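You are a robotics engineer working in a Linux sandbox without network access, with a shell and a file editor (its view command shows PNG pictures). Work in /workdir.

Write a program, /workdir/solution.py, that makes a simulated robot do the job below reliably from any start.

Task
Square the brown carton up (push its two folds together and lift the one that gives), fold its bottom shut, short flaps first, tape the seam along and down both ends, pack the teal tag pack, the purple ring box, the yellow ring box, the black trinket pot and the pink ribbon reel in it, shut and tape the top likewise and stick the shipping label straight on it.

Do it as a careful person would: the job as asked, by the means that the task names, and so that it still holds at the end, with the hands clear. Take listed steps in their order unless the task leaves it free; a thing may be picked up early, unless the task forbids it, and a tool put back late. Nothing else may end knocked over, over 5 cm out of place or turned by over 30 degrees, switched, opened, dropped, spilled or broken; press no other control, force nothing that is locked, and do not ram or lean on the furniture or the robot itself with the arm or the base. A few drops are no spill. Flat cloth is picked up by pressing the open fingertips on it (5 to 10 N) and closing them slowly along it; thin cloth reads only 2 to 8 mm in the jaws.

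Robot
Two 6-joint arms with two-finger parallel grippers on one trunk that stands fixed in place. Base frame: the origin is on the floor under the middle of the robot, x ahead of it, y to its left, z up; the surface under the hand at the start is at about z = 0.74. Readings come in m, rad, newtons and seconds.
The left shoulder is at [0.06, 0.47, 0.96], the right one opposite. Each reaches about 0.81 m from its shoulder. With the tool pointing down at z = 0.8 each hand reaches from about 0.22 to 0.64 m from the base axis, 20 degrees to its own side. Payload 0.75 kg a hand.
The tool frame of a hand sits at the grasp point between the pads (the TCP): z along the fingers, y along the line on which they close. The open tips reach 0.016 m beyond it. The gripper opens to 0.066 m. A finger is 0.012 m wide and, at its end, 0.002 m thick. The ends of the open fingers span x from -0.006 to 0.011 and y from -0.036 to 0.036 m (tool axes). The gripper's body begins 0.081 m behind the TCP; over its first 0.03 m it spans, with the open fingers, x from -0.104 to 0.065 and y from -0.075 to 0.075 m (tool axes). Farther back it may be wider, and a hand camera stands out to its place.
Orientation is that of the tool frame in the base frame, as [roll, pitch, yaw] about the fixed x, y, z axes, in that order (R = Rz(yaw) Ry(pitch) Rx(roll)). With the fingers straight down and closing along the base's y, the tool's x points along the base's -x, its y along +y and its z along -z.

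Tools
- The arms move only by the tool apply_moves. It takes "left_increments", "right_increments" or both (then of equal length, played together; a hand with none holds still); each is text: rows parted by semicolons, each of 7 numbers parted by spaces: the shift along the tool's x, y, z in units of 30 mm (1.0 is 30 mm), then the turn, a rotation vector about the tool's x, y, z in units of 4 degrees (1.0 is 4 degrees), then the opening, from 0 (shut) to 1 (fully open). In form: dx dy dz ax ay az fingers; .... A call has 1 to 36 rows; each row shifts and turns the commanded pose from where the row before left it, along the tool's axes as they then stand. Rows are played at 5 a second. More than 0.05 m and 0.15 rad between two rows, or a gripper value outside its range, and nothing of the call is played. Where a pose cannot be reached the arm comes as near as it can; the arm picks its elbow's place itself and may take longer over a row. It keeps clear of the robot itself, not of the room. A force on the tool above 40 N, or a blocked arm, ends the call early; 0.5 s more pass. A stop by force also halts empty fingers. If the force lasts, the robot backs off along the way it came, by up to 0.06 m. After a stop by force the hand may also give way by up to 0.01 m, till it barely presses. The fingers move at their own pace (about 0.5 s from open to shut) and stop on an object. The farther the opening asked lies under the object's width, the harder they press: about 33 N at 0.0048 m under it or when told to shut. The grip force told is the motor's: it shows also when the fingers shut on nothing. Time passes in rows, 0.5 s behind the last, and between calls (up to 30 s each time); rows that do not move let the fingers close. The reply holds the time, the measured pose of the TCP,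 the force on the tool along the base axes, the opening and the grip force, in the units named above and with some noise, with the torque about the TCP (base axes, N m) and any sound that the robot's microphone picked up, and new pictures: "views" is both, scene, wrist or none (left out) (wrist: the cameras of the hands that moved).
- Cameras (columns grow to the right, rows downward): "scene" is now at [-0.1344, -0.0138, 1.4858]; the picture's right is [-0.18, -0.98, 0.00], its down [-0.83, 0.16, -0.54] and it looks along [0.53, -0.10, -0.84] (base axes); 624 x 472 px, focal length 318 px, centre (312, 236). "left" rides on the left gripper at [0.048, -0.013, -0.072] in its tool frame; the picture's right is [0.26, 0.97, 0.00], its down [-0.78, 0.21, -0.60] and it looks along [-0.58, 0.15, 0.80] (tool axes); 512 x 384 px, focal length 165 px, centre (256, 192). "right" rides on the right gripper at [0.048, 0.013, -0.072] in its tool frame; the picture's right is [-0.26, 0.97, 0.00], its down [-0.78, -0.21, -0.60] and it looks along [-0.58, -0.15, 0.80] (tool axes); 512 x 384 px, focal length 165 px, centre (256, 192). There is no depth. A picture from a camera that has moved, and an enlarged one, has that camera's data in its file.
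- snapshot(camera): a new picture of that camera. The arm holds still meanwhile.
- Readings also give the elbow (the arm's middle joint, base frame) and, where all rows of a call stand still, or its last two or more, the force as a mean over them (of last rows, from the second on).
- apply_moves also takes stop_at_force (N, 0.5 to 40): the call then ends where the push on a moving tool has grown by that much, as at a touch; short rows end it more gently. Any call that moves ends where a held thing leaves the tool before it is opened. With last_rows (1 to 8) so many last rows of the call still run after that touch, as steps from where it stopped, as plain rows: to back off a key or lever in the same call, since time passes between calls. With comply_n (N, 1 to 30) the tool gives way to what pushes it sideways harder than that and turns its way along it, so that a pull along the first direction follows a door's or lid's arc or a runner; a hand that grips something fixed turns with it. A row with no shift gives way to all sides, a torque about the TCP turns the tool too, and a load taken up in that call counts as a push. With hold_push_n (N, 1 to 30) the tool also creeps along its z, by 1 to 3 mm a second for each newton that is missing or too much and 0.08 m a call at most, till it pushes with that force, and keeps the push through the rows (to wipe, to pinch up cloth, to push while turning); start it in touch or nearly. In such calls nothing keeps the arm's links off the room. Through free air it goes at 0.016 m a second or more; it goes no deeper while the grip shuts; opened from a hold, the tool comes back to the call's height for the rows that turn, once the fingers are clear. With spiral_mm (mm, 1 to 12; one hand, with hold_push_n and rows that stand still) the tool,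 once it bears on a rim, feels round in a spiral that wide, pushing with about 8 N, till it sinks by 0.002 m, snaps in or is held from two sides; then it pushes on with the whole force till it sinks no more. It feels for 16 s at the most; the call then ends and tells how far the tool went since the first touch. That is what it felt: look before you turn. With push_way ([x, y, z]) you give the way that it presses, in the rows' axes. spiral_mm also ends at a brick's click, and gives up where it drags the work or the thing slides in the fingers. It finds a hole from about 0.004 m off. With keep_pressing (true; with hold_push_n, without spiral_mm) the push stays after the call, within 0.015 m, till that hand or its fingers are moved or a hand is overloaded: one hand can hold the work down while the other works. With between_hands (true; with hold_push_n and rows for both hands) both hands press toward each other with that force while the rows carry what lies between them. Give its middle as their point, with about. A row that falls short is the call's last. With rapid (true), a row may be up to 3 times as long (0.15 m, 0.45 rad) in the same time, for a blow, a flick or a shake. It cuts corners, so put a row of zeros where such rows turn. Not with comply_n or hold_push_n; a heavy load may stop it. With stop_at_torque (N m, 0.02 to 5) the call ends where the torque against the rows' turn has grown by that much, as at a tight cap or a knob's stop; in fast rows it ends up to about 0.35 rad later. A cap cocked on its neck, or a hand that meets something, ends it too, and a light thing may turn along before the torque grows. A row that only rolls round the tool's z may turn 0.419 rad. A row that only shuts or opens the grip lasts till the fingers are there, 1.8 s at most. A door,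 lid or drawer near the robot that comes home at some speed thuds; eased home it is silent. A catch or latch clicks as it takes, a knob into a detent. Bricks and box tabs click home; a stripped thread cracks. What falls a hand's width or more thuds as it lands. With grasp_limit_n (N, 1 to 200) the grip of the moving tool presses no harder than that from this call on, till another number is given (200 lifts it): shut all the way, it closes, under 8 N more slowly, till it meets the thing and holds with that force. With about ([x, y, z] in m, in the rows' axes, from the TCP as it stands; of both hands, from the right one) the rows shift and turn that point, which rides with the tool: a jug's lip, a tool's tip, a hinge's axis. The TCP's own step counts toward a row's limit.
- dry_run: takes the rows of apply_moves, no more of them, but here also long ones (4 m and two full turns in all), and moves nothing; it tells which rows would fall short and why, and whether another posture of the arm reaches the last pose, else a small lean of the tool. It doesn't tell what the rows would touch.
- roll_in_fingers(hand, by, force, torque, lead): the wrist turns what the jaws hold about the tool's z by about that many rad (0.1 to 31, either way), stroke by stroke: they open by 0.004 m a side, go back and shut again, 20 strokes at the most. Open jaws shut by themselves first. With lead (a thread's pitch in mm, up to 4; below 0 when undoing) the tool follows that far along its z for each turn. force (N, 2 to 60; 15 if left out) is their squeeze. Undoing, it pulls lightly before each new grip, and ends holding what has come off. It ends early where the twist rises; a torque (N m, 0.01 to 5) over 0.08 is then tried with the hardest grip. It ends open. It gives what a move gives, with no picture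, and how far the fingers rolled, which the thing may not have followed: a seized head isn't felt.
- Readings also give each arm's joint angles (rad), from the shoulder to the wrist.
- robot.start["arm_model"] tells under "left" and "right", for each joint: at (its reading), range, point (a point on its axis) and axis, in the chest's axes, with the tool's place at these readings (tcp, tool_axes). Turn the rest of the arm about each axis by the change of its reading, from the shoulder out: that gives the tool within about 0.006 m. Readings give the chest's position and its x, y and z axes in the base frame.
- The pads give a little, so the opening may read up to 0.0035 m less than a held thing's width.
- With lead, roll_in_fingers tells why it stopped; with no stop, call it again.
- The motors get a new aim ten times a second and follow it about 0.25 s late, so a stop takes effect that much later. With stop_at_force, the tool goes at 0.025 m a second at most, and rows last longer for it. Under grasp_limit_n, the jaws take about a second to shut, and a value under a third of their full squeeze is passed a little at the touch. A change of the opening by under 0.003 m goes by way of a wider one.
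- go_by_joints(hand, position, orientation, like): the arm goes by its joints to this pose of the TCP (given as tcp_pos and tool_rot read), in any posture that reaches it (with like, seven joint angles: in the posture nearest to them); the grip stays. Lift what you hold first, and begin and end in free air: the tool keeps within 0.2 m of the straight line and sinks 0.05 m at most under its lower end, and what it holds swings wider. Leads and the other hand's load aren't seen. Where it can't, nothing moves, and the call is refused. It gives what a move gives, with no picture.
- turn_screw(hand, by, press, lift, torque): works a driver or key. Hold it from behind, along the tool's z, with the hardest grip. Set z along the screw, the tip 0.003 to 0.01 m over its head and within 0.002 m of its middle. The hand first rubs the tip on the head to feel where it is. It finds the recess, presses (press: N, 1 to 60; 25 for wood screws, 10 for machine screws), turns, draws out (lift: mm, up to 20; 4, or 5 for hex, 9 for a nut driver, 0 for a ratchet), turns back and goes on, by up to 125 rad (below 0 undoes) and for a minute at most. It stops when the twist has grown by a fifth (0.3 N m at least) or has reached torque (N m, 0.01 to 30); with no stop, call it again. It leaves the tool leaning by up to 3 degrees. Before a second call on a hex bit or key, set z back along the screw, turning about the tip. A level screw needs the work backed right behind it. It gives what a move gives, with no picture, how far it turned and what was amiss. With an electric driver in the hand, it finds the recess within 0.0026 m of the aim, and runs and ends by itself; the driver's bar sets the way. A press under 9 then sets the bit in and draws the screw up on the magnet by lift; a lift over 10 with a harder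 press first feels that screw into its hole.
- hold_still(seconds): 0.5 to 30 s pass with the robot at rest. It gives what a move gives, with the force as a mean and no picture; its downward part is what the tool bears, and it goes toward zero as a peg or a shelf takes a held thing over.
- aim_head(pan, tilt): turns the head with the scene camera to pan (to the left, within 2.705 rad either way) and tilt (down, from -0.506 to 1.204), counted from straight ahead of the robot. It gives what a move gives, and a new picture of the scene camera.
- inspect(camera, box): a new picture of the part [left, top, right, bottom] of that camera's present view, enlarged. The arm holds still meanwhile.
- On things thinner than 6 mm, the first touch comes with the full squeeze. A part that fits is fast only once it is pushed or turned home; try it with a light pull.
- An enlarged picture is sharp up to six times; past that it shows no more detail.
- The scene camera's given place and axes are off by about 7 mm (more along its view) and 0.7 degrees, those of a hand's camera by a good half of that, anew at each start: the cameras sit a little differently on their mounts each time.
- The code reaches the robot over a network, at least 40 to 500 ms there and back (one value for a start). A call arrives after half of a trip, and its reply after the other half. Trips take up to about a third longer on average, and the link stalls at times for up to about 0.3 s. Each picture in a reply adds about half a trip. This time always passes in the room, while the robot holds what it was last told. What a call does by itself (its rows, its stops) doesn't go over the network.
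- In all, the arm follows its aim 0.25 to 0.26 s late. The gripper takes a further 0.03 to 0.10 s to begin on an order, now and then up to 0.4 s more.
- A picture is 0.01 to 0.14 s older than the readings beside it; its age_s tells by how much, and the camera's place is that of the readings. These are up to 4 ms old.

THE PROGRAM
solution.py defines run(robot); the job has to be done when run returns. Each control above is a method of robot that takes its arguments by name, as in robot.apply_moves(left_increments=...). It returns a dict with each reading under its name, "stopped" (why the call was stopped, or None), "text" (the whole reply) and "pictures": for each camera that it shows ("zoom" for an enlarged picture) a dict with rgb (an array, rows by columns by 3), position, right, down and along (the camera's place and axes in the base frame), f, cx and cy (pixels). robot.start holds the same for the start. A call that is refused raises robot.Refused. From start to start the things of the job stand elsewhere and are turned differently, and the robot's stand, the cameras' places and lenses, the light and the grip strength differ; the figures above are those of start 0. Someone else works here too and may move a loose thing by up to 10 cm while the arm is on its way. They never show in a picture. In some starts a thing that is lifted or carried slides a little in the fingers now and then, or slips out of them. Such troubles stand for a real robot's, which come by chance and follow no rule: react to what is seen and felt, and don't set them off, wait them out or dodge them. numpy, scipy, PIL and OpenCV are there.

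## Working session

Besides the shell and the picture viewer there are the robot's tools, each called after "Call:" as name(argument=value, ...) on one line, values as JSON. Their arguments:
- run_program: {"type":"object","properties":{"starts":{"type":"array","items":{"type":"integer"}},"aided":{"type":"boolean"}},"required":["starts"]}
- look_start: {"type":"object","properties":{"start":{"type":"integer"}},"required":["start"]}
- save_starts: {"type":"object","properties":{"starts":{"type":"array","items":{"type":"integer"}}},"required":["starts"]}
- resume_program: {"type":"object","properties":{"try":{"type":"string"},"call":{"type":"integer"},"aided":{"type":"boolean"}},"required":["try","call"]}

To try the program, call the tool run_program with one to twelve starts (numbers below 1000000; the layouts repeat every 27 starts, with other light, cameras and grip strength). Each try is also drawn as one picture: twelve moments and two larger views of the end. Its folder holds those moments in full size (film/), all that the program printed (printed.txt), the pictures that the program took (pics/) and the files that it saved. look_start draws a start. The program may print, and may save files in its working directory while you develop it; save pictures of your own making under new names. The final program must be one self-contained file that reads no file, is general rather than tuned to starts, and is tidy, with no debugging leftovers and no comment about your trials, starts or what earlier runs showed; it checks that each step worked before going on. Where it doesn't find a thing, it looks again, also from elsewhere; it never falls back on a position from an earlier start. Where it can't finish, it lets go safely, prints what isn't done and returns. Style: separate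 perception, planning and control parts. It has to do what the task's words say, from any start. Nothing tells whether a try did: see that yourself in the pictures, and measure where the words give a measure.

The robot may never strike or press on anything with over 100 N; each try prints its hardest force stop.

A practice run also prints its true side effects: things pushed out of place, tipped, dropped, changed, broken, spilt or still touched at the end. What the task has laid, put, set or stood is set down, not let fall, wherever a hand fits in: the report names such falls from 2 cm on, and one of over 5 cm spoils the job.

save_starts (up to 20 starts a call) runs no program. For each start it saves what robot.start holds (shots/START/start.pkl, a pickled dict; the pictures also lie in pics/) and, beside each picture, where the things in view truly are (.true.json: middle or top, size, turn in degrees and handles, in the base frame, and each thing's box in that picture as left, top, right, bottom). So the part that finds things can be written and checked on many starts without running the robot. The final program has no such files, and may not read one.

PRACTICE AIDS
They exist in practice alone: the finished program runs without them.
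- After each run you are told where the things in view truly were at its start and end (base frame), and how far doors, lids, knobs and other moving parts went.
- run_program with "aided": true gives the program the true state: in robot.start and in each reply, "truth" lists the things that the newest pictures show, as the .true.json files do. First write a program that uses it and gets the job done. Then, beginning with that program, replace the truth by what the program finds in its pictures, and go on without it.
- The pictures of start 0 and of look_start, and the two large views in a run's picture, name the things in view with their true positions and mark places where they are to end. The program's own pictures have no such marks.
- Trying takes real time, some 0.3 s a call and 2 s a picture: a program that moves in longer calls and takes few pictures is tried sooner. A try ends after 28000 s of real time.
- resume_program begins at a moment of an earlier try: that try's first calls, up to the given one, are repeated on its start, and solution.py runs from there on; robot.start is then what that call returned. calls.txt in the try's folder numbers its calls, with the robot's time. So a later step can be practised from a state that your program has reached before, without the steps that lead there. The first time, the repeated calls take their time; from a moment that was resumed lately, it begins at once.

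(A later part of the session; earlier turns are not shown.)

```bash
cd /workdir && sed -n 310,725p src/p_job.py
```

```text
        d.go({'right': grip}, speed=0.05)
        spot = carton.mouth.local(grip.p)
        d.move({'right': [(Pose(tipped(carton, tilt).at(spot), grip.R), opening)
                          for tilt, opening in ((4, 0.03), (9, 0.016), (14, 0.007), (16, SHUT))]}, speed=0.08, rest=2)
        self.check_pinch(['right'])
        held = carton.mouth.inv() @ flap_grip(carton, 'right', 3)
        path = [mouth @ held for mouth in raising(carton, self.places.shearing)]
        d.move({'right': path}, speed=0.1, rest=3)
        self.show('hanging', ['right'])  # DEV
        d.move({'right': path[-1].shifted(-0.04 * Z)}, speed=0.05)
        self.carton = Carton('upended', 0, 0, 0, carton.shear + 4, far=carton.far).at(self.places.shearing)
        d.move({'right': path[-1].shifted(-0.007 * Z)}, speed=0.05)

    def pinch(self, hands=HANDS):
        """Take hold of the standing carton's long flaps."""
        d, carton = self.driver, self.carton
        rests = both(lambda hand: -getattr(carton, hand))

        def way(hand, lean):
            grip = flap_grip(carton, hand, rests[hand] + 4, lean)
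            out = carton.mouth.R @ vec(0, SIDE[hand] * sin(rests[hand]), cos(rests[hand]))
            return [grip.shifted(0.06 * out + 0.04 * Z + 0.04 * SIDE[hand] * Y), grip.shifted(0.055 * out), grip.shifted(0.04 * out), grip]

        def least_lean(hand):
            leans = max(28, rests[hand] + 3) + vec(0, 8, 16, 24)
            return next((lean for lean in leans if ARMS[hand].reaches(way(hand, lean))), leans[-1])

        leans = both(least_lean)
        ways = both(lambda hand: way(hand, leans[hand]), hands)
        d.glide({hand: poses[:2] for hand, poses in ways.items()}, opening=0.05)
        self.confirm_carton()
        d.go({hand: poses[2] for hand, poses in ways.items()})
        d.go({hand: poses[3] for hand, poses in ways.items()}, speed=0.06)

        def closing(hand):
            splays = np.interp((0.4, 0.68, 0.92, 1), (0, 1), (rests[hand], leans[hand] - 3))
            if hand not in hands:
                return [flap_grip(carton, hand, splay) for splay in splays]
            return [(flap_grip(carton, hand, splay, leans[hand]), opening) for splay, opening in zip(splays, (0.03, 0.015, 0.006, SHUT))]

        d.move(both(closing), rest=2)
        self.check_pinch(HANDS)
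        self.carton = carton.but(left=3 - leans['left'], right=3 - leans['right'])

    def check_pinch(self, hands):
        print('  pinch', [round(self.driver.arms[hand].width * 1000, 1) for hand in hands])  # DEV
        if not all(0.0008 < self.driver.arms[hand].width < 0.012 for hand in hands):
            raise Trouble('a flap is not in the fingers')

    def shape(self, *stages, up=0.004, **options):
        """With both long flaps pinched, take the carton through the given stages, a little off the table."""
        self.driver.move(both(lambda hand: [flap_grip(stage, hand, -getattr(stage, hand)).shifted(up * Z) for stage in stages]), **options)
        self.carton = stages[-1]

    def shear(self):
        """Shear the pinched carton well past square, as it springs back, and bring it to the closing place."""
        carton = self.carton.but(left=-25 - 8 * self.places.stretch, right=-25).at(self.places.shearing)
        peak = 152 if carton.shear < 90 else 70
        self.shape(*(carton.but(shear=shear) for shear in np.linspace(carton.shear, peak, 8)), speed=0.05, rest=24)
        self.shape(*(carton.but(shear=shear) for shear in np.linspace(peak, 90, 5)), speed=0.05)
        self.splay(self.closing)

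    def splay(self, place, left=72, right=102):
        """Bend the pinched long flaps outward, so that they stay out of the way, and leave the carton at the place."""
        start, up = self.carton, 0.09 if self.carton.stance == 'upright' else 0.004
        self.shape(start, up=up, speed=0.08)
        self.shape(start.at(self.closing), up=up, speed=0.06)
        self.shape(*(self.carton.but(left=start.left - share * (left + start.left), right=start.right - share * (right + start.right))
                     for share in np.linspace(0.2, 1, 5)), up=up, rest=12)
        eased = self.carton.but(left=-0.53 * left - 2, right=-0.53 * right - 4)
        self.shape(eased.but(left=(eased.left - left) / 2, right=(eased.right - right) / 2), eased, up=up)
        self.set_down(place, min(up, 0.03))

    def set_down(self, place, up):
        """Carry the pinched carton to the place and let go."""
        d, carton = self.driver, self.carton.at(place)
        self.shape(carton, up=up, speed=0.1)
        self.shape(carton, up=0.001, speed=0.06)
        d.move(both(lambda hand: (d.arms[hand].aim, 0.04)), rest=2)
        d.go(both(lambda hand: d.arms[hand].aim.backed(0.06)))
        self.clear_off()

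    # ---- Shutting and taping ----

    def seal(self):
        carton = self.see_carton()
        folded, placed = min(carton.left, carton.right), carton.is_at(self.closing, 0.025, 8)
        if folded > 70 and placed and self.is_taped():
            return True
        if not self.stow_gun():
            return False
        if folded > 10 and not (placed and gun_room(carton.mouth) > 0.08):
            self.carry(carton, 0 * Z, -10, 60, 0.02)
        elif folded > 70:
            self.driver.glide({'left': straddle(carton.mouth, 0.07)}, opening=OPEN)
            self.confirm_carton()
            self.bear_down(straddle(carton.mouth, 0))
            self.tape()
        elif max(carton.left, carton.right) > 20:
            self.fold()
            self.tape()
        elif carton.left > -15 or carton.right > -35:
            self.pinch()
            self.splay(self.closing)
        elif not placed:
            self.pinch()
            self.set_down(self.closing, 0.006)
        elif carton.near < 52 or not self.creased:
            self.crease_short_flaps()
        else:
            self.fold()
            self.tape()
        return False

    def crease_short_flaps(self):
        """Fold the short flaps far in, so that they stay half shut."""
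        d, mouth = self.driver, self.carton.mouth
        starts = both(lambda hand: -40) if self.carton.stance == 'upright' else {'left': 0, 'right': min(0, self.carton.far)}

        def push(hand, angle, out=0.0, up=0.0):
            lean = np.interp(angle, (0, 60, 135), vec(32, 23, 15) + 6 * self.places.stretch if hand == 'left' else (32, 23, 21))
            return short_flap_push(mouth, hand, angle, 1, lean, out, up)

        d.glide(both(lambda hand: [push(hand, starts[hand], 0.028, 0.05).shifted(back * (Z + SIDE[hand] * Y)) for back in (0.05, 0)]), opening=SHUT)
        self.confirm_carton()
        d.go(both(lambda hand: push(hand, starts[hand], 0.028)))
        d.move(both(lambda hand: [push(hand, angle) for angle in (starts[hand], 0, 20, 40, 60, 80, 100, 115, 127)]), speed=0.08, rest=45)
        self.show('creased')  # DEV
        self.creased = max(d.left.lag, d.right.lag) < 0.02
        d.move(both(lambda hand: [push(hand, angle) for angle in (105, 85, 65, 45)]), speed=0.08)
        d.go(both(lambda hand: push(hand, 20, up=0.055)))
        self.carton = self.carton.but(near=62, far=62)
        self.clear_off()

    def fold(self):
        """Shut the short flaps, then the long ones, and leave the left hand holding them down."""
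        d, carton, mouth = self.driver, self.carton, self.carton.mouth
        self.creased = False
        starts = both(lambda hand: min(55, getattr(carton, hand) - 12))
        outside = both(lambda hand: [long_flap_push(mouth, hand, starts[hand], 0.04, 0.09), long_flap_push(mouth, hand, starts[hand], 0.03)])

        def close(hand, force):
            stages = [starts[hand], *(angle for angle in (40, 62, 82, 90) if angle > starts[hand])]
            for first, last in zip(stages, stages[1:]):
                arc = [long_flap_push(mouth, hand, angle) for angle in np.linspace(first, last, 2 + int(last - first) // 15)]
                d.move({hand: arc}, speed=0.06, rest=1, push={hand: -force * (last == 90) * Z})
                self.show('closed %d' % last, [hand])  # DEV
                if d.arms[hand].lag > 0.015:
                    raise Trouble('the %s flap does not go down' % hand)

        if carton.left < 35:
            d.glide({'left': outside['left'], 'right': [wedge(mouth, 0.11), wedge(mouth, 0.06)]}, opening=OPEN)
            self.confirm_carton()
            d.go({'left': outside['left'][1], 'right': wedge(mouth, 0.035)})
            self.wedge_short_flaps()
            close('left', 14)
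            d.grip('right', 0.02)
            d.go({'right': wedge(mouth, 0.1)})
        else:
            d.glide({'left': outside['left']}, opening=OPEN)
            self.confirm_carton()
            close('left', 14)
        self.carton = carton.but(left=90, near=95, far=95)
        d.glide({'right': outside['right']}, opening=OPEN)
        d.go({'right': outside['right'][1]})
        close('right', 12)
        self.carton = self.carton.but(right=90)
        d.go({'left': [long_flap_push(mouth, 'left', 70), long_flap_push(mouth, 'left', 45), long_flap_push(mouth, 'left', 35, up=0.035),
                       long_flap_push(mouth, 'left', 35, up=0.035).shifted(-0.07 * X)]})
        d.glide({'left': d.left.nearest(straddle(mouth, 0.07))})
        self.bear_down(straddle(mouth, 0))
        d.go({'right': long_flap_push(mouth, 'right', 90, 0.05, 0.06)})
        self.park(['right'])
        self.show('straddled', ['left'])  # DEV
        picture = self.eyes.zoom(mouth.p, 0.2)
        self.carton = carton_now(picture, self.carton.but(shear=90))
        self.told(self.carton, 0)  # DEV
        if d.left.lag > 0.012 or find_carton(picture, [self.carton], 0.005, 0.02)[0].right < 75:
            raise Trouble('the long flaps do not stay shut')

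    def wedge_short_flaps(self):
        """Take both short flaps down by their edges. Edges that have slid up the fingers force these together."""
        d = self.driver
        for along, least_width in ((0, 0.041), (-0.002, 0.041), (0.002, 0.041), (0, 0.034)):
            mouth = self.carton.mouth.shifted(along * X)
            d.go({'right': (wedge(mouth, 0.035), OPEN)}, rest=2)
            d.move({'right': (wedge(mouth, -0.003), 0.06)}, speed=0.04)
            for up, opening in ((-0.005, 0.06), (-0.016, 0.053), (-0.028, 0.047)):
                d.move({'right': (wedge(mouth, up), opening)}, speed=0.03, rest=1, push={'right': -8 * Z})
            self.show('wedged', ['right'])  # DEV
            if d.right.width > least_width and d.right.pose.p[2] < d.right.aim.p[2] - 0.002:
                return
            d.grip('right', 0.02)
            d.go({'right': wedge(mouth, 0.035)}, speed=0.06)
        raise Trouble('the short flaps do not go down')

    def bear_down(self, pose):
        """Hold the carton down with the left hand."""
        self.driver.move({'left': pose}, speed=0.06)
        self.driver.move({'left': pose}, push={'left': -22 * Z})

    def take_gun(self):
        """Pick the gun up by its handle, loosely at first, so that it sinks against the hand and can slip no further."""
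        d, model = self.driver, ARMS['right']
        self.gun_stowed = False
        for _ in range(4):
            seen = self.see(GUN, self.gun.p, 0.12, ['right'])
            self.gun, q = seen, gun_pick(seen)
            high = model.carried(q, vec(-0.02, 0, 0.13))
            d.glide({'right': [np.r_[high[:4], max(high[4], 0.3), high[5]], high, model.carried(q, vec(-0.01, 0, 0.05))]}, opening=OPEN)
            now, quality = GUN.find(self.eyes.look('right'), self.gun.p, 0.12)
            if quality < 0.4 or now.gap(self.gun)[0] < 0.012 and now.gap(self.gun)[1] < rad(8):
                d.glide({'right': q}, speed=0.06)
                if 0.018 < d.grip('right', SHUT, force=9) < 0.027:
                    break
                d.grip('right', OPEN)
            self.clear_off(['right'])
        else:
            raise Trouble('the tape gun cannot be gripped')
        self.roller = Roller(d, self.eyes)
        d.glide({'right': [model.carried(q, up * Z) for up in (0.06, 0.12)]}, speed=0.05)
        d.grip('right', SHUT)
        d.call('hold_still', seconds=1)
        self.roller.hold = self.roller.look()

    def put_gun_back(self, aside=0 * Z):
        d, model = self.driver, ARMS['right']
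        if d.right.width > 0.015:
            self.gun, self.gun_aside = self.gun.shifted(aside - self.gun_aside), aside
            q = gun_pick(self.gun @ Pose(-GUN_CREEP * X))
            if d.right.aim.gap(model.tool(q))[0] > 0.16:
                if self.carton.mouth.local(d.right.aim.at(self.roller.hold.p))[1] > -0.1:
                    self.roller.lift_off()
                self.clear_off(['left'])
                ready = model.solve(self.roller.tool_for(gun_ready(self.carton.mouth)))
                d.glide({'right': [model.carried((d.right.posture + ready) / 2, 0.05 * (X + Z)), ready, model.carried(q, 0.17 * Z)]})
            d.glide({'right': model.carried(q, 0.1 * Z)})
            d.glide({'right': [model.carried(q, up * Z) for up in (0.05, 0.001)]}, speed=0.04)
            self.show('gun down', ['right'])  # DEV
            if d.right.pose.gap(model.tool(q))[0] > 0.025:
                raise Trouble('the tape gun does not go down on the table')
            self.gun_stowed = d.right.width > 0.015
        self.roller = None
        d.right.carry()
        d.grip('right', 0.05)
        self.clear_off()

    def stow_gun(self):
        """If the tape gun has been dropped, lay it back in its place. Says whether it's known to be there."""
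        if self.gun_stowed:
            return True
        home, gun = self.gun.shifted(-self.gun_aside), self.see_fallen_gun()
        self.gun, self.gun_aside = home, np.zeros(3)
        lying = gun @ GUN_LYING.inv()
        shift, angle = lying.gap(home)
        print('  stow', round(shift, 3), round(deg(angle)), T('red tape gun'))  # DEV
        if shift > 0.1 or angle > rad(20):
            self.fetch_gun(gun, home)
        elif shift > 0.028:
            self.gun, self.gun_aside = level(*lying.p[:2], lying.yaw), (lying.p - home.p) * (1, 1, 0)
            self.take_gun()
            self.put_gun_back()
        else:
            self.gun_stowed = True
        return self.gun_stowed

    def fetch_gun(self, gun, home):
        d, (q, poses) = self.driver, gun_fetch(gun, home, BASE_PLATE + self.carton.figure)
        d.glide({'right': [ARMS['right'].carried(q, 0.1 * Z), q]}, opening=OPEN)
        d.go({'right': poses[1]}, speed=0.06)
        if not 0.018 < d.grip('right', SHUT, force=13) < 0.027:
            raise Trouble('the tape gun is not in the fingers')
        self.fetching(poses)  # DEV
        d.move({'right': poses[2:]}, speed=0.08, rest=1)
        d.grip('right', OPEN)
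        self.clear_off(['right'])

    def see_fallen_gun(self):
        centre = vec(0.52, -0.4, TABLE)
        for picture in self.views(centre, 0.36):
            gun, quality = fallen_gun(picture, centre, 0.4)
            if quality > 0.36:
                handle = gun.at(HANDLE_MIDDLE)
                gun, quality = fallen_gun(self.eyes.zoom(gun.at(HUB), 0.22), handle, 0.07)
                if quality > 0.42:
                    return gun
        raise Trouble('the tape gun is not to be seen')

    def tape(self):
        """Lay one strip up the far end, along the seam and down the near end, and cut it there.

        Tape is heard to rip off the roll as it's laid, but for a strip's beginning; where it isn't, the roller presses harder.
        """
        d, model, mouth = self.driver, ARMS['right'], self.carton.mouth
        if gun_room(mouth) < 0.03:
            raise Trouble('the far end is out of the tape gun\'s reach')
        self.take_gun()
        roller = self.roller
        d.glide({'right': [model.carried(gun_pick(self.gun), 0.17 * Z), model.solve(roller.tool_for(gun_ready(mouth)))]})
        self.mark('gun')  # DEV

        def fly(spots):
            for spot in spots:
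                roller.roll(gun_pose(mouth, *spot))

        def lay(spots, force, boosts=(1, 1.15, 1.3)):
            for spot in spots:
                any(roller.press(gun_pose(mouth, *spot), boost * mouth.R @ force) for boost in boosts)

        beyond = gun_pose(mouth, 0.145, 0.025, 20)
        d.go({'right': [roller.tool_for(gun) for gun in (beyond.shifted(vec(0, -0.1, 0.01)), beyond, gun_pose(mouth, 0.14, -0.02, 12))]})
        fly([(0.138, -0.044, 5), (0.128, *UP_FAR_END[0][1:])])
        lay(UP_FAR_END[:1], -5.5 * X, [1])
        lay(UP_FAR_END[1:], -6 * X)
        mouth = mouth.shifted(roller.depth)
        fly(ROUND_FAR_CORNER)
        lay(ALONG_SEAM[:2], -7.6 * Z)
        d.go({'left': [straddle(mouth, 0.05), straddle(mouth, 0.07).shifted(vec(-0.03, 0.12, 0))]})
        self.park(['left'])
        lay(ALONG_SEAM[2:5], -7.6 * Z)
        d.glide({'left': [top_pin(mouth, 0.12).shifted(0.15 * Y), top_pin(mouth, 0.07).shifted(0.05 * Y)]})
        d.go({'left': top_pin(mouth, 0.02)})
        self.bear_down(top_pin(mouth, 0))
        lay(ALONG_SEAM[5:], -7.6 * Z)
        self.mark('edge')  # DEV
        fly(ROUND_NEAR_CORNER)
        lay(DOWN_NEAR_END, 6 * X)
        x, z, _ = DOWN_NEAR_END[-1]
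        any('snap' in roller.roll(gun_pose(mouth, x, z, lean), mouth.R @ (4 * X)) for lean in (47, 41, 36, 32))
        roller.roll(gun_pose(mouth, x - 0.02, z, 45))
        d.go({'right': roller.tool_for(gun_pose(mouth, -0.165, -0.02, 52))}, speed=0.05)
        self.put_gun_back()
        self.carton = self.carton.but(left=90, right=90)

    def is_taped(self):
        """Look for the tape on the seam and the near end, and with the right hand's camera on the far end."""
        mouth = self.carton.mouth
        picture = self.eyes.zoom(mouth.at(0, 0, -0.02), 0.13)
        shares = {name: tape_share(picture, mouth, name) for name in ('seam', 'near end')}
        self.driver.glide({'right': [far_end_view(mouth).shifted(vec(-0.04, -0.06, 0.08)), far_end_view(mouth)]}, opening=OPEN)
        shares['far end'] = tape_share(self.eyes.look('right'), mouth, 'far end')
        self.clear_off(['right'])
        print('  shares', shares)  # DEV
        bare = [name for name, share in shares.items() if share < 0.85]
        if bare:
            print('The tape has gaps on the %s.' % ' and the '.join(bare))
        return not bare

    # ---- Turning the carton over and packing it ----

    def turn_over(self):
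        if not self.stow_gun():
            return False
        shut = self.carton.but(left=90, near=90, right=90, far=90)
        stances = [shut.but(stance='upended'), shut.but(stance='on end'), Carton('upright', shut.x, shut.y, shut.yaw)]
        carton = self.see_carton(*(other for other in stances if other.stance != shut.stance))
        if carton.stance != 'on end':  # either way up it has the same outline, but only its bottom is taped
            top = stances[0].at(carton.place).mouth
            stance = stances[0 if tape_share(self.eyes.zoom(top.p, 0.13), top, 'seam') > 0.55 else 2]
            if stance.stance != carton.stance:
                self.carton = stance.at(carton.place)
                carton = self.see_carton()
        if carton.stance == 'upright':
            return True
        if carton.stance == 'upended':
            self.carry(stances[1], 0 * Z, -50, 60, 0.06)
        else:
            self.carry(stances[2], vec(-0.025, 0, 0.03), -65, 52, 0.03)
        return False

    def carry(self, goal, spot, pitch, lean, lift):
        """Clasp the carton at a spot off its middle and set it on the closing place, pitched away to its next stance if the goal has that."""
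        d, goal = self.driver, goal.at(self.places.closing[goal.stance])
        start, end = (Pose(carton.walls.p, carton.place.R) for carton in (self.carton, goal))
        swing = 0 if goal.stance == self.carton.stance else 90

        def hands(frame, share, gap=0.0):
            return both(lambda hand: clasp(frame @ Pose(turn(Y, rad(share * swing)) @ spot), hand, pitch + share * swing, gap, lean))

        def aloft(share):
            between = start.toward(end, share)
            return hands(Pose((*between.p[:2], start.p[2] + lift), between.R), share)

        beside = hands(start, 0, 0.04)
        way = both(lambda hand: [aloft(share)[hand] for share in np.linspace(0, 1, 7)])
        d.glide(both(lambda hand: [ARMS[hand].start_for([beside[hand].shifted(up * (Z + 0.5 * SIDE[hand] * Y)), *way[hand]]) for up in (0.1, 0)]),
                opening=OPEN)
        self.confirm_carton()
        press = both(lambda hand: -7 * SIDE[hand] * start.R[:, 1])
        d.go(hands(start, 0, 0.012))
        d.move(hands(start, 0), speed=0.04)
        d.move(hands(start, 0), push=press, rest=1)
        d.move(aloft(0), push=press, speed=0.08)
        d.move(way, push=press)
        self.carton = goal
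        d.move(hands(end.shifted(0.002 * Z), 1), push=press, speed=0.06, rest=1)
        d.go(hands(end, 1, 0.03), speed=0.08)
        d.go({hand: pose.shifted(0.12 * Z) for hand, pose in hands(end, 1, 0.05).items()})
        self.clear_off()

    def open_top(self):
        carton = self.see_carton()
        if max(carton.near, carton.far) > -15 and carton.is_at(self.closing, 0.025, 8):
            self.spread_short_flaps()
        elif max(carton.near, carton.far) > -15:
            self.pinch()
            self.set_down(self.closing, 0.006)
        elif max(carton.left, carton.right) > -38:
            self.pinch()
            self.splay(self.places.packing, left=106)
        else:
            return True
        return False

    def spread_short_flaps(self):
        d, mouth = self.driver, self.carton.mouth.shifted(-0.002 * Z)
```

```bash
cd /workdir && cat src/m_plan.py src/n_gun.py
```

```text
# ======================================================================================
# Planning: where the hands have to be (angles in degrees)
# ======================================================================================

SIDE = {'left': 1, 'right': -1}
TIP = 0.016  # from the TCP to the finger tips
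MIRROR = {'right': vec(1, 1, 1, 1, 1, 1), 'left': vec(-1, 1, 1, -1, 1, -1)}
BASE_PLATE = Figure.block(vec(-0.3, -1, 0.5), vec(0.178, 1, 0.833))
PARKED = vec(-0.25, -0.70, 2.25, 0, 1.5, -0.25)
SURVEY = [vec(0.70, 0.30, 1.55, 0.0, 1.05, 0.15), vec(0.90, 0.35, 1.60, -0.83, 1.40, -0.05),
          vec(1.28, 0.08, 1.95, -0.80, 1.35, 0.72), vec(1.33, -0.10, 2.10, -0.90, 1.12, 2.30),
          vec(0.55, -0.22, 2.36, -0.80, 0.45, 0.90), vec(-0.07, -0.62, 2.44, 0.78, 1.10, -0.30)]


def leaning(lean, toward, roll):
    """Tool axes with the fingers leaning from straight down toward a bearing; unrolled, they close in that plane."""
    way = heading(rad(toward))
    fingers = way * sin(lean) - Z * cos(lean)
    return tool_axes(fingers, turn(fingers, rad(roll)) @ (way * cos(lean) + Z * sin(lean)))


def tip_at(point, axes, x=0.0025, y=0.0):
    """The tool pose that puts the spot (x, y) of the finger tips at the point."""
    return Pose(point - axes @ vec(x, y, TIP), axes)


def lowest_at(point, axes, opening=SHUT):
    """The tool pose that puts the lowest edge of the finger tips at the point."""
    return Pose(point - axes @ lowest_spot(axes, opening), axes)


def lowest_spot(axes, opening=SHUT):
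    corners = np.array([(x, side * (opening / 2 + 0.002), TIP) for x in (-0.006, 0.008) for side in (-1, 1)])
    heights = corners @ axes[2]
    return corners[heights < heights.min() + 0.001].mean(0)


def hand_outline(opening):
    """Points on the fingers, the rail and the two cameras, in the tool's frame."""
    fingers = [(x * (0.008 + 0.021 * t), side * (opening / 2 + thick * (0.002 + 0.024 * t)), TIP - 0.068 * t)
               for t in np.linspace(0, 1, 8) for x in (-1, 0, 1) for side in (-1, 1) for thick in (0, 1)]
    blocks = (((-0.025, 0.025), (-0.076, 0.076), (-0.1, -0.075)), ((-0.12, -0.07), (-0.021, 0.021), (-0.135, -0.093)),
              ((0.04, 0.062), (-0.022, 0.022), (-0.097, -0.072)))
    lattices = [np.meshgrid(*(np.linspace(low, high, 2 + int((high - low) / 0.014)) for low, high in block)) for block in blocks]
    return np.concatenate([fingers, *(np.stack(lattice, -1).reshape(-1, 3) for lattice in lattices)])


def roomiest(hand, options, obstacles, opening, poses_for):
    """The first option whose poses the hand takes with room to spare, and a merit of 1; failing that, the best one and less."""
    model, outline = ARMS[hand], hand_outline(opening)

    def merit(poses):
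        return min(1, model.best_ease(poses) / 0.08, obstacles.distance(np.concatenate([pose.at(outline) for pose in poses])) / 0.01)

    return max(((option, merit(poses_for(*option))) for option in options), key=lambda result: result[1])


class Places:
    """Where the work is done: clear of the board on the left, yet in reach of the left hand."""

    def __init__(self, board):
        edge = min(board.at(BOARD_HALF * (a, b, 0))[1] for a in (-1, 1) for b in (-1, 1))
        self.stretch = np.interp(edge, (-0.054, -0.005), (1.4, 0))  # how much the left hand's spots have to come toward it
        self.flat = level(0.445 - 0.006 * self.stretch, min(-0.06, edge - 0.145 + 0.003 * self.stretch), rad(-90))
        self.slide = vec(0.445 + np.clip(edge - 0.035, -0.05, 0) - self.flat.p[0], min(0, edge - 0.205 - self.flat.p[1]), 0)  # gives the left hand room to lean over
        self.closing = {stance: level(x, min(-0.10, edge - 0.097), 0) for stance, x in (('upended', 0.365), ('on end', 0.375), ('upright', 0.385))}
        self.shearing = self.closing['upended'].shifted(0.045 * X)
        self.relays = [level(x, min(-0.02, edge - 0.05), 0) for x in (0.32, 0.39)]
        self.spare = [level(*board.at(x, y, 0)[:2], 0, TABLE + BOARD_HEIGHT) for x in (-0.06, 0, 0.06) for y in (-0.085, -0.03, 0.03, 0.085)]
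        self.spare.append(level(0.37, 2 * board.p[1] - edge + 0.05, 0))
        self.packing = level(0.365, self.relays[0].p[1] - 0.237, 0)

    def is_laid_out(self, sheet):
        """Whether the lying carton has its middle and its right fold at the work place."""
        return all(np.linalg.norm(sheet.at(x * X) - self.flat.at(x * X)) < reach for x, reach in ((0, 0.02), (0.26, 0.025)))

    def gun_shift(self, gun):
        """How far the tape gun has to be moved to let the right hand work at the right fold."""
        fold = self.flat.at(0.3, -0.015, 0)
        return next((-aside * Y for aside in (0, 0.03) if np.linalg.norm(gun.p - aside * Y - fold) > 0.105), -0.05 * Y)


# ---- The lying carton. `sheet` is its place: x toward the right fold, y toward the top flaps. ----

def drag_spot(x):
    """A spot on the upper face."""
    return vec(x, 0, np.interp(x, (-0.1, -0.06, 0.11), (0.0072, 0.0085, 0.012)))


def drag_pose(sheet, hand, x, lean, up=0.0):
    return lowest_at(sheet.at(drag_spot(x)) + up * Z, leaning(lean, -60 * SIDE[hand], -90 * (hand == 'left')))


def drag_holds(start, goal, obstacles):
    """For each hand that can drag the carton from the start to the goal, where and with what lean it does."""
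    holds = {}
    for hand, spots, leans in (('left', (-0.06, -0.08, -0.095), (28, 36, 44, 22)), ('right', (0.11,), (15, 25, 35))):
        hold, merit = roomiest(hand, itertools.product(spots, leans), obstacles, SHUT,
                               lambda x, lean: [drag_pose(sheet, hand, x, lean, up) for sheet in (start, goal) for up in (0.12, 0)])
        if merit > 0.65:
            holds[hand] = hold
    return holds


WALL_PINS = [(-0.025, 0.008, 48), (-0.035, 0.008, 48), (-0.095, 0.004, 36), (-0.095, -0.003, 30)]  # x, y and lean


def wall_pin(sheet, x, y, lean, up=0.0):
    """The left hand on the upper left wall."""
    return sheet @ lowest_at(drag_spot(x) + vec(0, y, up), leaning(lean, 25, -90), 0.04)


def flap_scoop(sheet, radius, angle=0, up=0.0, x=0.015):
    """The right hand's lower finger under the upper left flap, on an arc about its crease."""
    return sheet @ tip_at(vec(x, -0.045 - radius * cos(angle), 0.006 + radius * sin(angle) + up), leaning(45, 102, 0), y=-OPEN / 2)


def flap_pin(sheet, y, up):
    """The left hand on the lower flap, under the bent one."""
    return sheet @ lowest_at(vec(-0.04, y, 0.003 + up), leaning(40, 60, -90))


def fold_scoop(sheet, radius, angle=0, up=0.0, lean=None):
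    """The right hand's lower finger under the right fold, on an arc about the crease that it hinges on."""
    axes = leaning(min(55, 32 + angle / 2) if lean is None else lean, 180, 0)
    return sheet @ tip_at(vec(0.11 + radius * cos(angle), -0.04, 0.003 + radius * sin(angle) + up), axes, y=-OPEN / 2)


def left_fold_push(sheet, shear, gap=0.0, up=0.0):
    """The left hand's shut fingers against the left fold, leaning away as the wall comes up."""
    share = np.interp(shear, (30, 60), (0, 1))
    return sheet @ lowest_at(vec(-0.112 - gap, -0.015, 0.002 + up), turn(X, rad(12 - 10 * share)) @ leaning(14 + 21 * share, 0, -90))


def right_fold_push(sheet, shear, gap=0.0):
    """The right hand's fingers against the right fold, reaching a little below it."""
    axes = leaning(max(0, 10 - shear / 6), 180, 90)
    fold = vec(0.113 + 2 * HALF_WIDTH * cos(shear) + gap, -0.015, 0.005 + 2 * HALF_WIDTH * sin(shear))
    return sheet @ Pose(fold - axes @ vec(0.0144, 0, -0.002), axes)


def tipped(carton, tilt):
    """The mouth of the lying carton when it's tilted up about its far edge."""
    return carton.mouth.turned(carton.place.R[:, 0], -rad(tilt), carton.place.at(0, 0.12, 0))


def raising(carton, place):
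    """The mouth's frames on the way from lying to hanging 0.03 m over the place."""
    frames, start = [], carton.walls.p
    for share in np.linspace(0.2, 1, 5):
        mouth = tipped(carton, 15 + 75 * share).turned(Z, wrap(place.yaw - carton.walls.yaw) * math.sin(1.2 * share) / math.sin(1.2))
        middle = start + (place.p - start) * vec(share, share ** 3, 0) - 0.02 * math.sin(math.pi * share) * Y
        frames.append(mouth.shifted((middle - mouth.at(-MOUTH.p)) * (1, 1, 0) + min(0.03, 0.05 * share) * Z))
    return frames


# ---- The standing carton. `mouth` is its frame amid the upper creases. ----

def flap_grip(carton, hand, splay, lean=None):
    """The hand pinching its side's long flap, which is splayed outward; the fingers lean as much or as given."""
    side = SIDE[hand]
    slant, along = (0, 0) if hand == 'right' else (0, -0.04) if carton.stance == 'upright' else (12, -0.02)
    flap, back = (vec(0, side * sin(angle), cos(angle)) for angle in (splay, splay if lean is None else lean))
    crease = side * (HALF_WIDTH * heading(rad(carton.shear)) + CARD / 2 * Y) + along * X
    return carton.mouth @ Pose(crease + 0.046 * flap, tool_axes(X * sin(slant) - back * cos(slant), np.cross(back, X)))


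def short_flap_push(mouth, hand, angle, face, lean, out=0.0, up=0.0):
    """Shut finger tips on the near (left hand) or the far short flap; face is 1 for its outside, -1 for its inside."""
    end = -SIDE[hand]
    past = np.interp(angle, (20, 60, 90), (0.017, 0.003, 0.001)) if face > 0 else 0  # so that the finger's side meets the flap's middle
    spot = vec(end * (0.111 + out - 0.055 * sin(angle) + face * 0.005 * cos(angle)), end * past,
               up + 0.055 * cos(angle) + face * 0.005 * sin(angle))
    return mouth @ tip_at(spot, tool_axes(vec(0, end * sin(lean), -cos(lean)), -end * X), x=0.001)


def long_flap_push(mouth, hand, angle, out=0.0, up=0.0):
    """Open finger tips on the outside of the hand's long flap."""
    side = SIDE[hand]
    spot = vec(0, side * (0.0755 + out - 0.058 * sin(angle) + 0.004 * cos(angle)), up + 0.058 * cos(angle) + 0.004 * sin(angle))
    return mouth @ tip_at(spot, leaning(np.interp(angle, (55, 90), (70, 52)), -90 * side, -90), x=0.004)


def wedge(mouth, up):
    """The right hand between the edges of the short flaps, in the half that the left flap doesn't cover."""
    return mouth @ tip_at(vec(0, -0.035, up), leaning(10, 90, 90))


def straddle(mouth, up):
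    """The left hand with a finger on each long flap, near the robot's end."""
    return mouth @ lowest_at(vec(-0.075, 0, 0.005 + up), leaning(45, -45, -90), OPEN)


def top_pin(mouth, up):
    """The left hand on the left flap, beside the tape."""
    return mouth @ lowest_at(vec(0.05, 0.045, 0.004 + up), leaning(58, -90, -90), OPEN)


def far_end_view(mouth):
    """The right hand behind the carton, its camera facing the far end."""
    return mouth @ Pose((0.17, -0.05, 0.035), leaning(20, 45, 180))


def clasp(middle, hand, pitch, gap=0.0, lean=60):
    """Open finger tips on a long wall, turned about the line through both hands."""
    side = SIDE[hand]
    return middle @ tip_at(side * (0.0785 + gap) * Y, leaning(lean, -90 * side, -90), x=0.008).turned(Y, rad(pitch), 0 * Z)


# ---- The tape gun ----

GUN_WEIGHT, GUN_CENTRE = 5.0, vec(-0.125, 0.045, 0)
GUN_CREEP = 0.007  # how far it slides forward in the fingers between being lifted and laid down


def gun_pick(gun):
    """The right arm's posture for gripping the lying gun's handle, with the big camera over the handle's end."""
    model = ARMS['right']
    options = []
    for slope, askew in itertools.product(range(52, 72), (0, 2, -2)):
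        grip = Pose((-0.188, 0.033, 0.003), turn(Z, rad(askew)) @ tool_axes(vec(cos(slope), 0, -sin(slope)), -Y))
        options += [(min(model.margin(q), 0.5) - 0.002 * slope - 0.08 * abs(askew) + 0.05 * (q[4] > 0), q)
                    for q in model.postures(gun @ GUN_LYING @ grip) if model.margin(q) > 0]
    if not options:
        raise Trouble('the tape gun is out of reach')
    return max(options, key=lambda option: option[0])[1]


def gun_fetch(gun, home, obstacles):
    """How the right hand takes the fallen gun by the handle's end, lets it hang and lays it on its plate at home.

    The gun pivots in the fingers meanwhile. Returns the first posture and the poses, of which the second is the grip.
    """
    model, end = ARMS['right'], HANDLE_MIDDLE - 0.015 * X
    across, obstacles = unit(gun.R[:, 1] * (1, 1, 0)), obstacles + GUN_WHOLE.placed(gun)
    spot = np.maximum(gun.at(end), (-1, -1, TABLE + 0.022))
    out = (gun.at(end * Y) - model.shoulder) * (1, 1, 0)
    top = vec(*(model.shoulder + unit(out) * np.clip(np.linalg.norm(out), 0.3, 0.48))[:2], TABLE + 0.3)

    def laying(goal, slope, side):
        point = goal.turned(goal.R[:, 1], rad(slope), goal.at(0.005, 0, -0.029)).at(end) - min(0.07, 0.002 * slope) * goal.R[:, 0]
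        return Pose(point, turn(goal.R[:, 1], -rad(min(35, slope))) @ tool_axes(-Z, side * goal.R[:, 1]))

    options = []
    for side, lean in itertools.product((1, -1), range(-50, 51, 10)):
        hanging = Pose(top, tool_axes(-Z, side * across))
        grip = Pose(spot, turn(across, rad(lean)) @ hanging.R)
        points = grip.at(hand_outline(OPEN))
        room = min(obstacles.distance(points), points[:, 2].min() - TABLE + 0.005)
        rise = [Pose(spot + (top - spot) * (1 - cos(a), 1 - cos(a), sin(a)), grip.toward(hanging, a / 90).R) for a in (15, 30, 50, 70, 90)]
        for askew, about in itertools.product((0, 25, -25), (-math.pi, math.pi)) if room > 0.003 else []:
            goal = home.turned(Z, rad(askew)) @ GUN_LYING
            yaw, ready = about + wrap(bearing(goal.R[:, 1]) - bearing(across) - about), laying(goal, 95, side).shifted(0.03 * Z)
            swing = [Pose(top + (vec(min(0.52, ready.p[0]), ready.p[1], top[2]) - top) * share, turn(Z, yaw * share) @ hanging.R)
                     for share in np.linspace(0.125, 1, 8)]
            poses = [grip.backed(0.08), grip, *rise, *swing, ready, *(laying(goal, slope, side) for slope in (95, 80, 65, 50, 35, 20, 8, 0))]
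            if model.reaches(poses):
                postures = model.chain(poses)
                bend = min(0.3, *(abs(q[4]) for q in postures))
                options.append((min(room, 0.01) + 0.05 * bend - 0.0001 * (abs(lean) + 3 * abs(askew) + 5 * abs(yaw)), postures[0], poses))
    if not options:
        raise Trouble('the tape gun lies out of reach')
    return max(options, key=lambda option: option[0])[1:]


def gun_pose(mouth, x, z, lean):
    """The gun over the seam with its roller at (x, z), its handle leaning from upright toward the robot."""
    forward, axis = vec(sin(lean), 0, -cos(lean)), -Y
    return mouth @ Pose((x, 0, z), np.column_stack([forward, np.cross(axis, forward), axis]))


def gun_ready(mouth):
    """Where the gun waits, over and to the right of the carton."""
    return gun_pose(mouth, 0.08, 0.06, 20).shifted(-0.17 * Y)


# A strip's course, as (x, z, lean): the roller presses at each spot on a face, and goes round the corners in the air.
UP_FAR_END = [(0.1245, z, 3) for z in (-0.048, -0.03, -0.012)]
ROUND_FAR_CORNER = [(0.129, -0.006, 10), (0.128, 0.024, 17), (0.101, 0.023, 17)]
ALONG_SEAM = [(x, 0.0155, np.interp(x, (-0.105, -0.02, 0.04, 0.1), (50, 32, 21, 16)))
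              for x in (0.102, 0.064, 0.026, -0.012, -0.05, -0.076, -0.1)]
ROUND_NEAR_CORNER = [(-0.11, 0.022, 51), (-0.134, 0.016, 54), (-0.13, -0.011, 56)]
DOWN_NEAR_END = [(-0.1245, z, 56) for z in (-0.012, -0.03, -0.048)]


def gun_room(mouth):
    """The room (rad) that the right arm's joints have at the far end, where it has to reach farthest."""
    return ARMS['right'].best_ease([gun_pose(mouth, *spot) @ GUN_HELD.inv() for spot in UP_FAR_END + ROUND_FAR_CORNER])


# ---- The goods ----

GENTLE_GRIP = 12  # N; the goods crack under the full squeeze

# In the carton: x, y, and the tilt toward the end wall that keeps the gripper's body inside.
SLOTS = {'teal tag pack': (0.0, 0.027, 0), 'purple ring box': (-0.058, 0.038, 9), 'yellow ring box': (-0.054, -0.041, 6),
         'black trinket pot': (0.058, 0.038, 9), 'pink ribbon reel': (0.042, -0.042, 4)}


def nip(frame, good, lean):
    """The hand on a good, leaning toward the frame's y, with the big camera on the upper side."""
    height = max(good.height - 0.016, 0.008 + 0.008 * sin(abs(lean)))
    return frame @ tip_at(height * Z, leaning(abs(lean), math.copysign(90, lean), -90), x=0.001)


def over(grip, distance):
    """Where the hand comes from for a grip: from straight above, or along its fingers if they lean much."""
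    return grip.backed(distance) if grip.R[2, 2] > -cos(20) else grip.shifted(distance * Z)


def transfer(grip, way):
    """The left hand's poses from over its grip to the end of a way down."""
    return [over(grip, 0.09).toward(way[0], share) for share in np.linspace(0, 1, 8)] + way[1:]


def best_pick(hand, good, frame, ways, obstacles, least_room=0.003):
    """The roomiest grip on the good from which the hand can go on by one of {lean: poses}: (grip, poses), or None."""
    model, outline, options = ARMS[hand], hand_outline(good.opening), []
    for lean, way in ways.items():
        for angle in good.turns if model.reaches(way) else []:
            grip = nip(frame.turned(Z, rad(angle)), good, lean)
            poses = [over(grip, distance) for distance in (0.09, 0.06, 0.04, 0.02, 0)]
            points = np.concatenate([pose.at(outline) for pose in poses])
            room = min(obstacles.distance(points), points[:, 2].min() - TABLE + 0.005) if model.reaches(poses) else 0
            if room > least_room and (hand == 'right' or model.reaches(poses + transfer(grip, way))):
                options.append((min(room, 0.014) - 0.0001 * abs(lean) - 0.002 * grip.gap(way[-1])[1], grip, way))
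    return max(options, key=lambda option: option[0])[1:] if options else None


def good_pin(frame, good, up=0.0):
    """The left hand's finger tips side by side on the good's top."""
    return lowest_at(frame.p + (good.height + up) * Z, leaning(17, -90, -90), 0.016)


def slide_goal(good, frame, ways, obstacles, floor):
    """The nearest place that the good can be slid to, for the left hand to take it from there, or None."""
    outline = hand_outline(0.016)
    for distance, toward in itertools.product((0.02, 0.035, 0.05, 0.07, 0.085), range(0, 360, 10)):
        way = heading(rad(toward))
        course = [frame.shifted(share * distance * way) for share in (0, 0.5, 1)]
        pins = [good_pin(place, good, up) for place in course for up in (0.06, 0)]
        body = np.concatenate([good.body.placed(place).lines[:, 0] for place in course[1:]])
        if (max(map(floor, body)) == floor(frame.p) == floor(course[-1].p + 0.03 * way)
                and obstacles.distance(np.concatenate([body, *(pin.at(outline) for pin in pins)])) > 0.006
                and ARMS['left'].reaches(pins) and best_pick('left', good, course[-1], ways, obstacles, 0.007)):
            return course[-1]
    return None


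def ways_down(good, spot, obstacles):
    """For each lean with which the left hand has room to set the good on the spot, its poses on the way down."""
    if obstacles.distance(good.body.placed(spot).lines[:, 0]) < 0.015:
        return {}
    ways = {lean: [over(nip(spot, good, lean), distance) for distance in (0.09, 0.02, 0)] for lean in (-17, -25, -38, -50)}
    return {lean: way for lean, way in ways.items() if obstacles.distance(way[-1].at(hand_outline(OPEN))) > 0.003}


def way_into(carton, good, lean):
    """The right hand's poses from over the carton down to the good's slot in it."""
    x, y, tilt = SLOTS[good.name]
    slot = carton.place @ Pose((x, y, 0.011 + 0.025 * sin(tilt)), turn(Y, -np.sign(x) * rad(tilt)))
    rise = carton.place.R @ vec(-0.2 * np.sign(x), -0.08 * np.sign(y), 1)
    return [nip(slot, good, lean).shifted(up * rise) for up in (0.18, 0.06, 0.03, 0)]


# ---- The label. Its frame is amid its face, with x along it; it bends at each third of its length. ----

LABEL_SPOT = Pose((0, 0.028, CARD))  # from the mouth
LABEL_BITE = 0.013


def label_nip(label, back=0.0, up=0.0, tilt=20):
    """The left hand's fingers over and under the label's near edge, coming from the left."""
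    axes = leaning(90 - tilt, 0, 0)
    return label @ tip_at(vec(LABEL_BITE - LABEL_LENGTH / 2 - back, 0, up), turn(axes[:, 1], -rad(38)) @ axes, x=0.001)


def label_held(label, droop, tilt=20, up=0.0):
    """The left hand holding the label so that its far edge is in place and its free part slopes down to that."""
    free, held = 2 * LABEL_LENGTH / 3, LABEL_LENGTH / 3 - LABEL_BITE
    return label_nip(label, free * (cos(droop) - 1) + held * (cos(tilt) - 1), free * sin(droop) + held * sin(tilt) + up, tilt)


def label_press(label, x, up=0.0):
    """The right hand's finger tips side by side across the label."""
    return label @ lowest_at(vec(x, 0, up), leaning(12, 0, -90))


class Roller:
    """Guides the roller of the tape gun in the right hand.

    Pressed, the gun gives in the fingers and the arm trails, so the hand's camera checks on it after every move.
    """

    def __init__(self, driver, eyes):
        self.driver, self.eyes, self.arm = driver, eyes, driver.right
        self.hold = GUN_HELD  # the gun's frame in the tool's, when it touches nothing
        self.give = np.zeros(3)  # how far the pressed roller has given way from there
        self.trim = np.zeros(3)  # how far the arm trails its aim at the roller
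        self.depth = np.zeros(3)  # how far the face that it presses on lies from where it's expected
        self.arm.carry(GUN_WEIGHT, self.hold.at(GUN_CENTRE), self.hold.p)

    def look(self):
        """The gun's frame in the tool's."""
        for _ in range(2):
            seen, quality = gun_in_hand(self.eyes.look('right'), self.arm.pose)
            self.quality = quality  # DEV
            if quality > 0.42 and 0.018 < self.arm.width < 0.028:
                return seen
        raise Trouble('the tape gun does not sit right in the hand')

    def tool_for(self, gun):
        return gun.shifted(self.trim + self.depth) @ self.hold.shifted(self.give).inv()

    def roll(self, gun, force=0 * Z):
        """Take the gun to a pose, pressing its roller on with the force. Returns the sounds that it made."""
        self.give, self.depth = self.give * force.any(), self.depth * force.any()
        self.driver.move({'right': self.tool_for(gun)}, speed=0.04, push={'right': force})
        seen = self.look()
        miss = self.arm.aim.at(seen.p) - self.arm.pose.at(seen.p) - self.trim
        if force.any():
            way = unit(force)
            self.give = seen.p - self.hold.p
            self.depth = way * np.clip((self.arm.pose.at(seen.p) - gun.p) @ way, -0.008, 0.008)
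            miss -= way * (miss @ way)
        else:
            self.hold = seen
        self.trim = np.clip(self.trim + 0.7 * miss, -0.015, 0.015)
        self.told_roll(gun, force, seen)  # DEV
        return self.driver.heard

    def press(self, gun, force):
        """Press until tape is heard to come off the roll, which is returned, or until the gun gives no further."""
        for _ in range(4):
            given = self.give
            if 'rip' in self.roll(gun, force):
                return True
            if np.linalg.norm(self.give - given) < 0.003:
                break
        return False

    def lift_off(self):
        """Draw the gun off what it presses on, and out to the right."""
        away = -0.015 * unit(self.arm.push) if self.arm.push.any() else 0 * Z
        free = self.arm.model.tool(self.arm.model.carried(self.arm.posture, self.arm.aim.R @ self.give + away))
        self.give, self.depth = np.zeros((2, 3))
        self.driver.go({'right': [free, free.shifted(vec(0, -0.14, 0.04))]}, speed=0.05)
```

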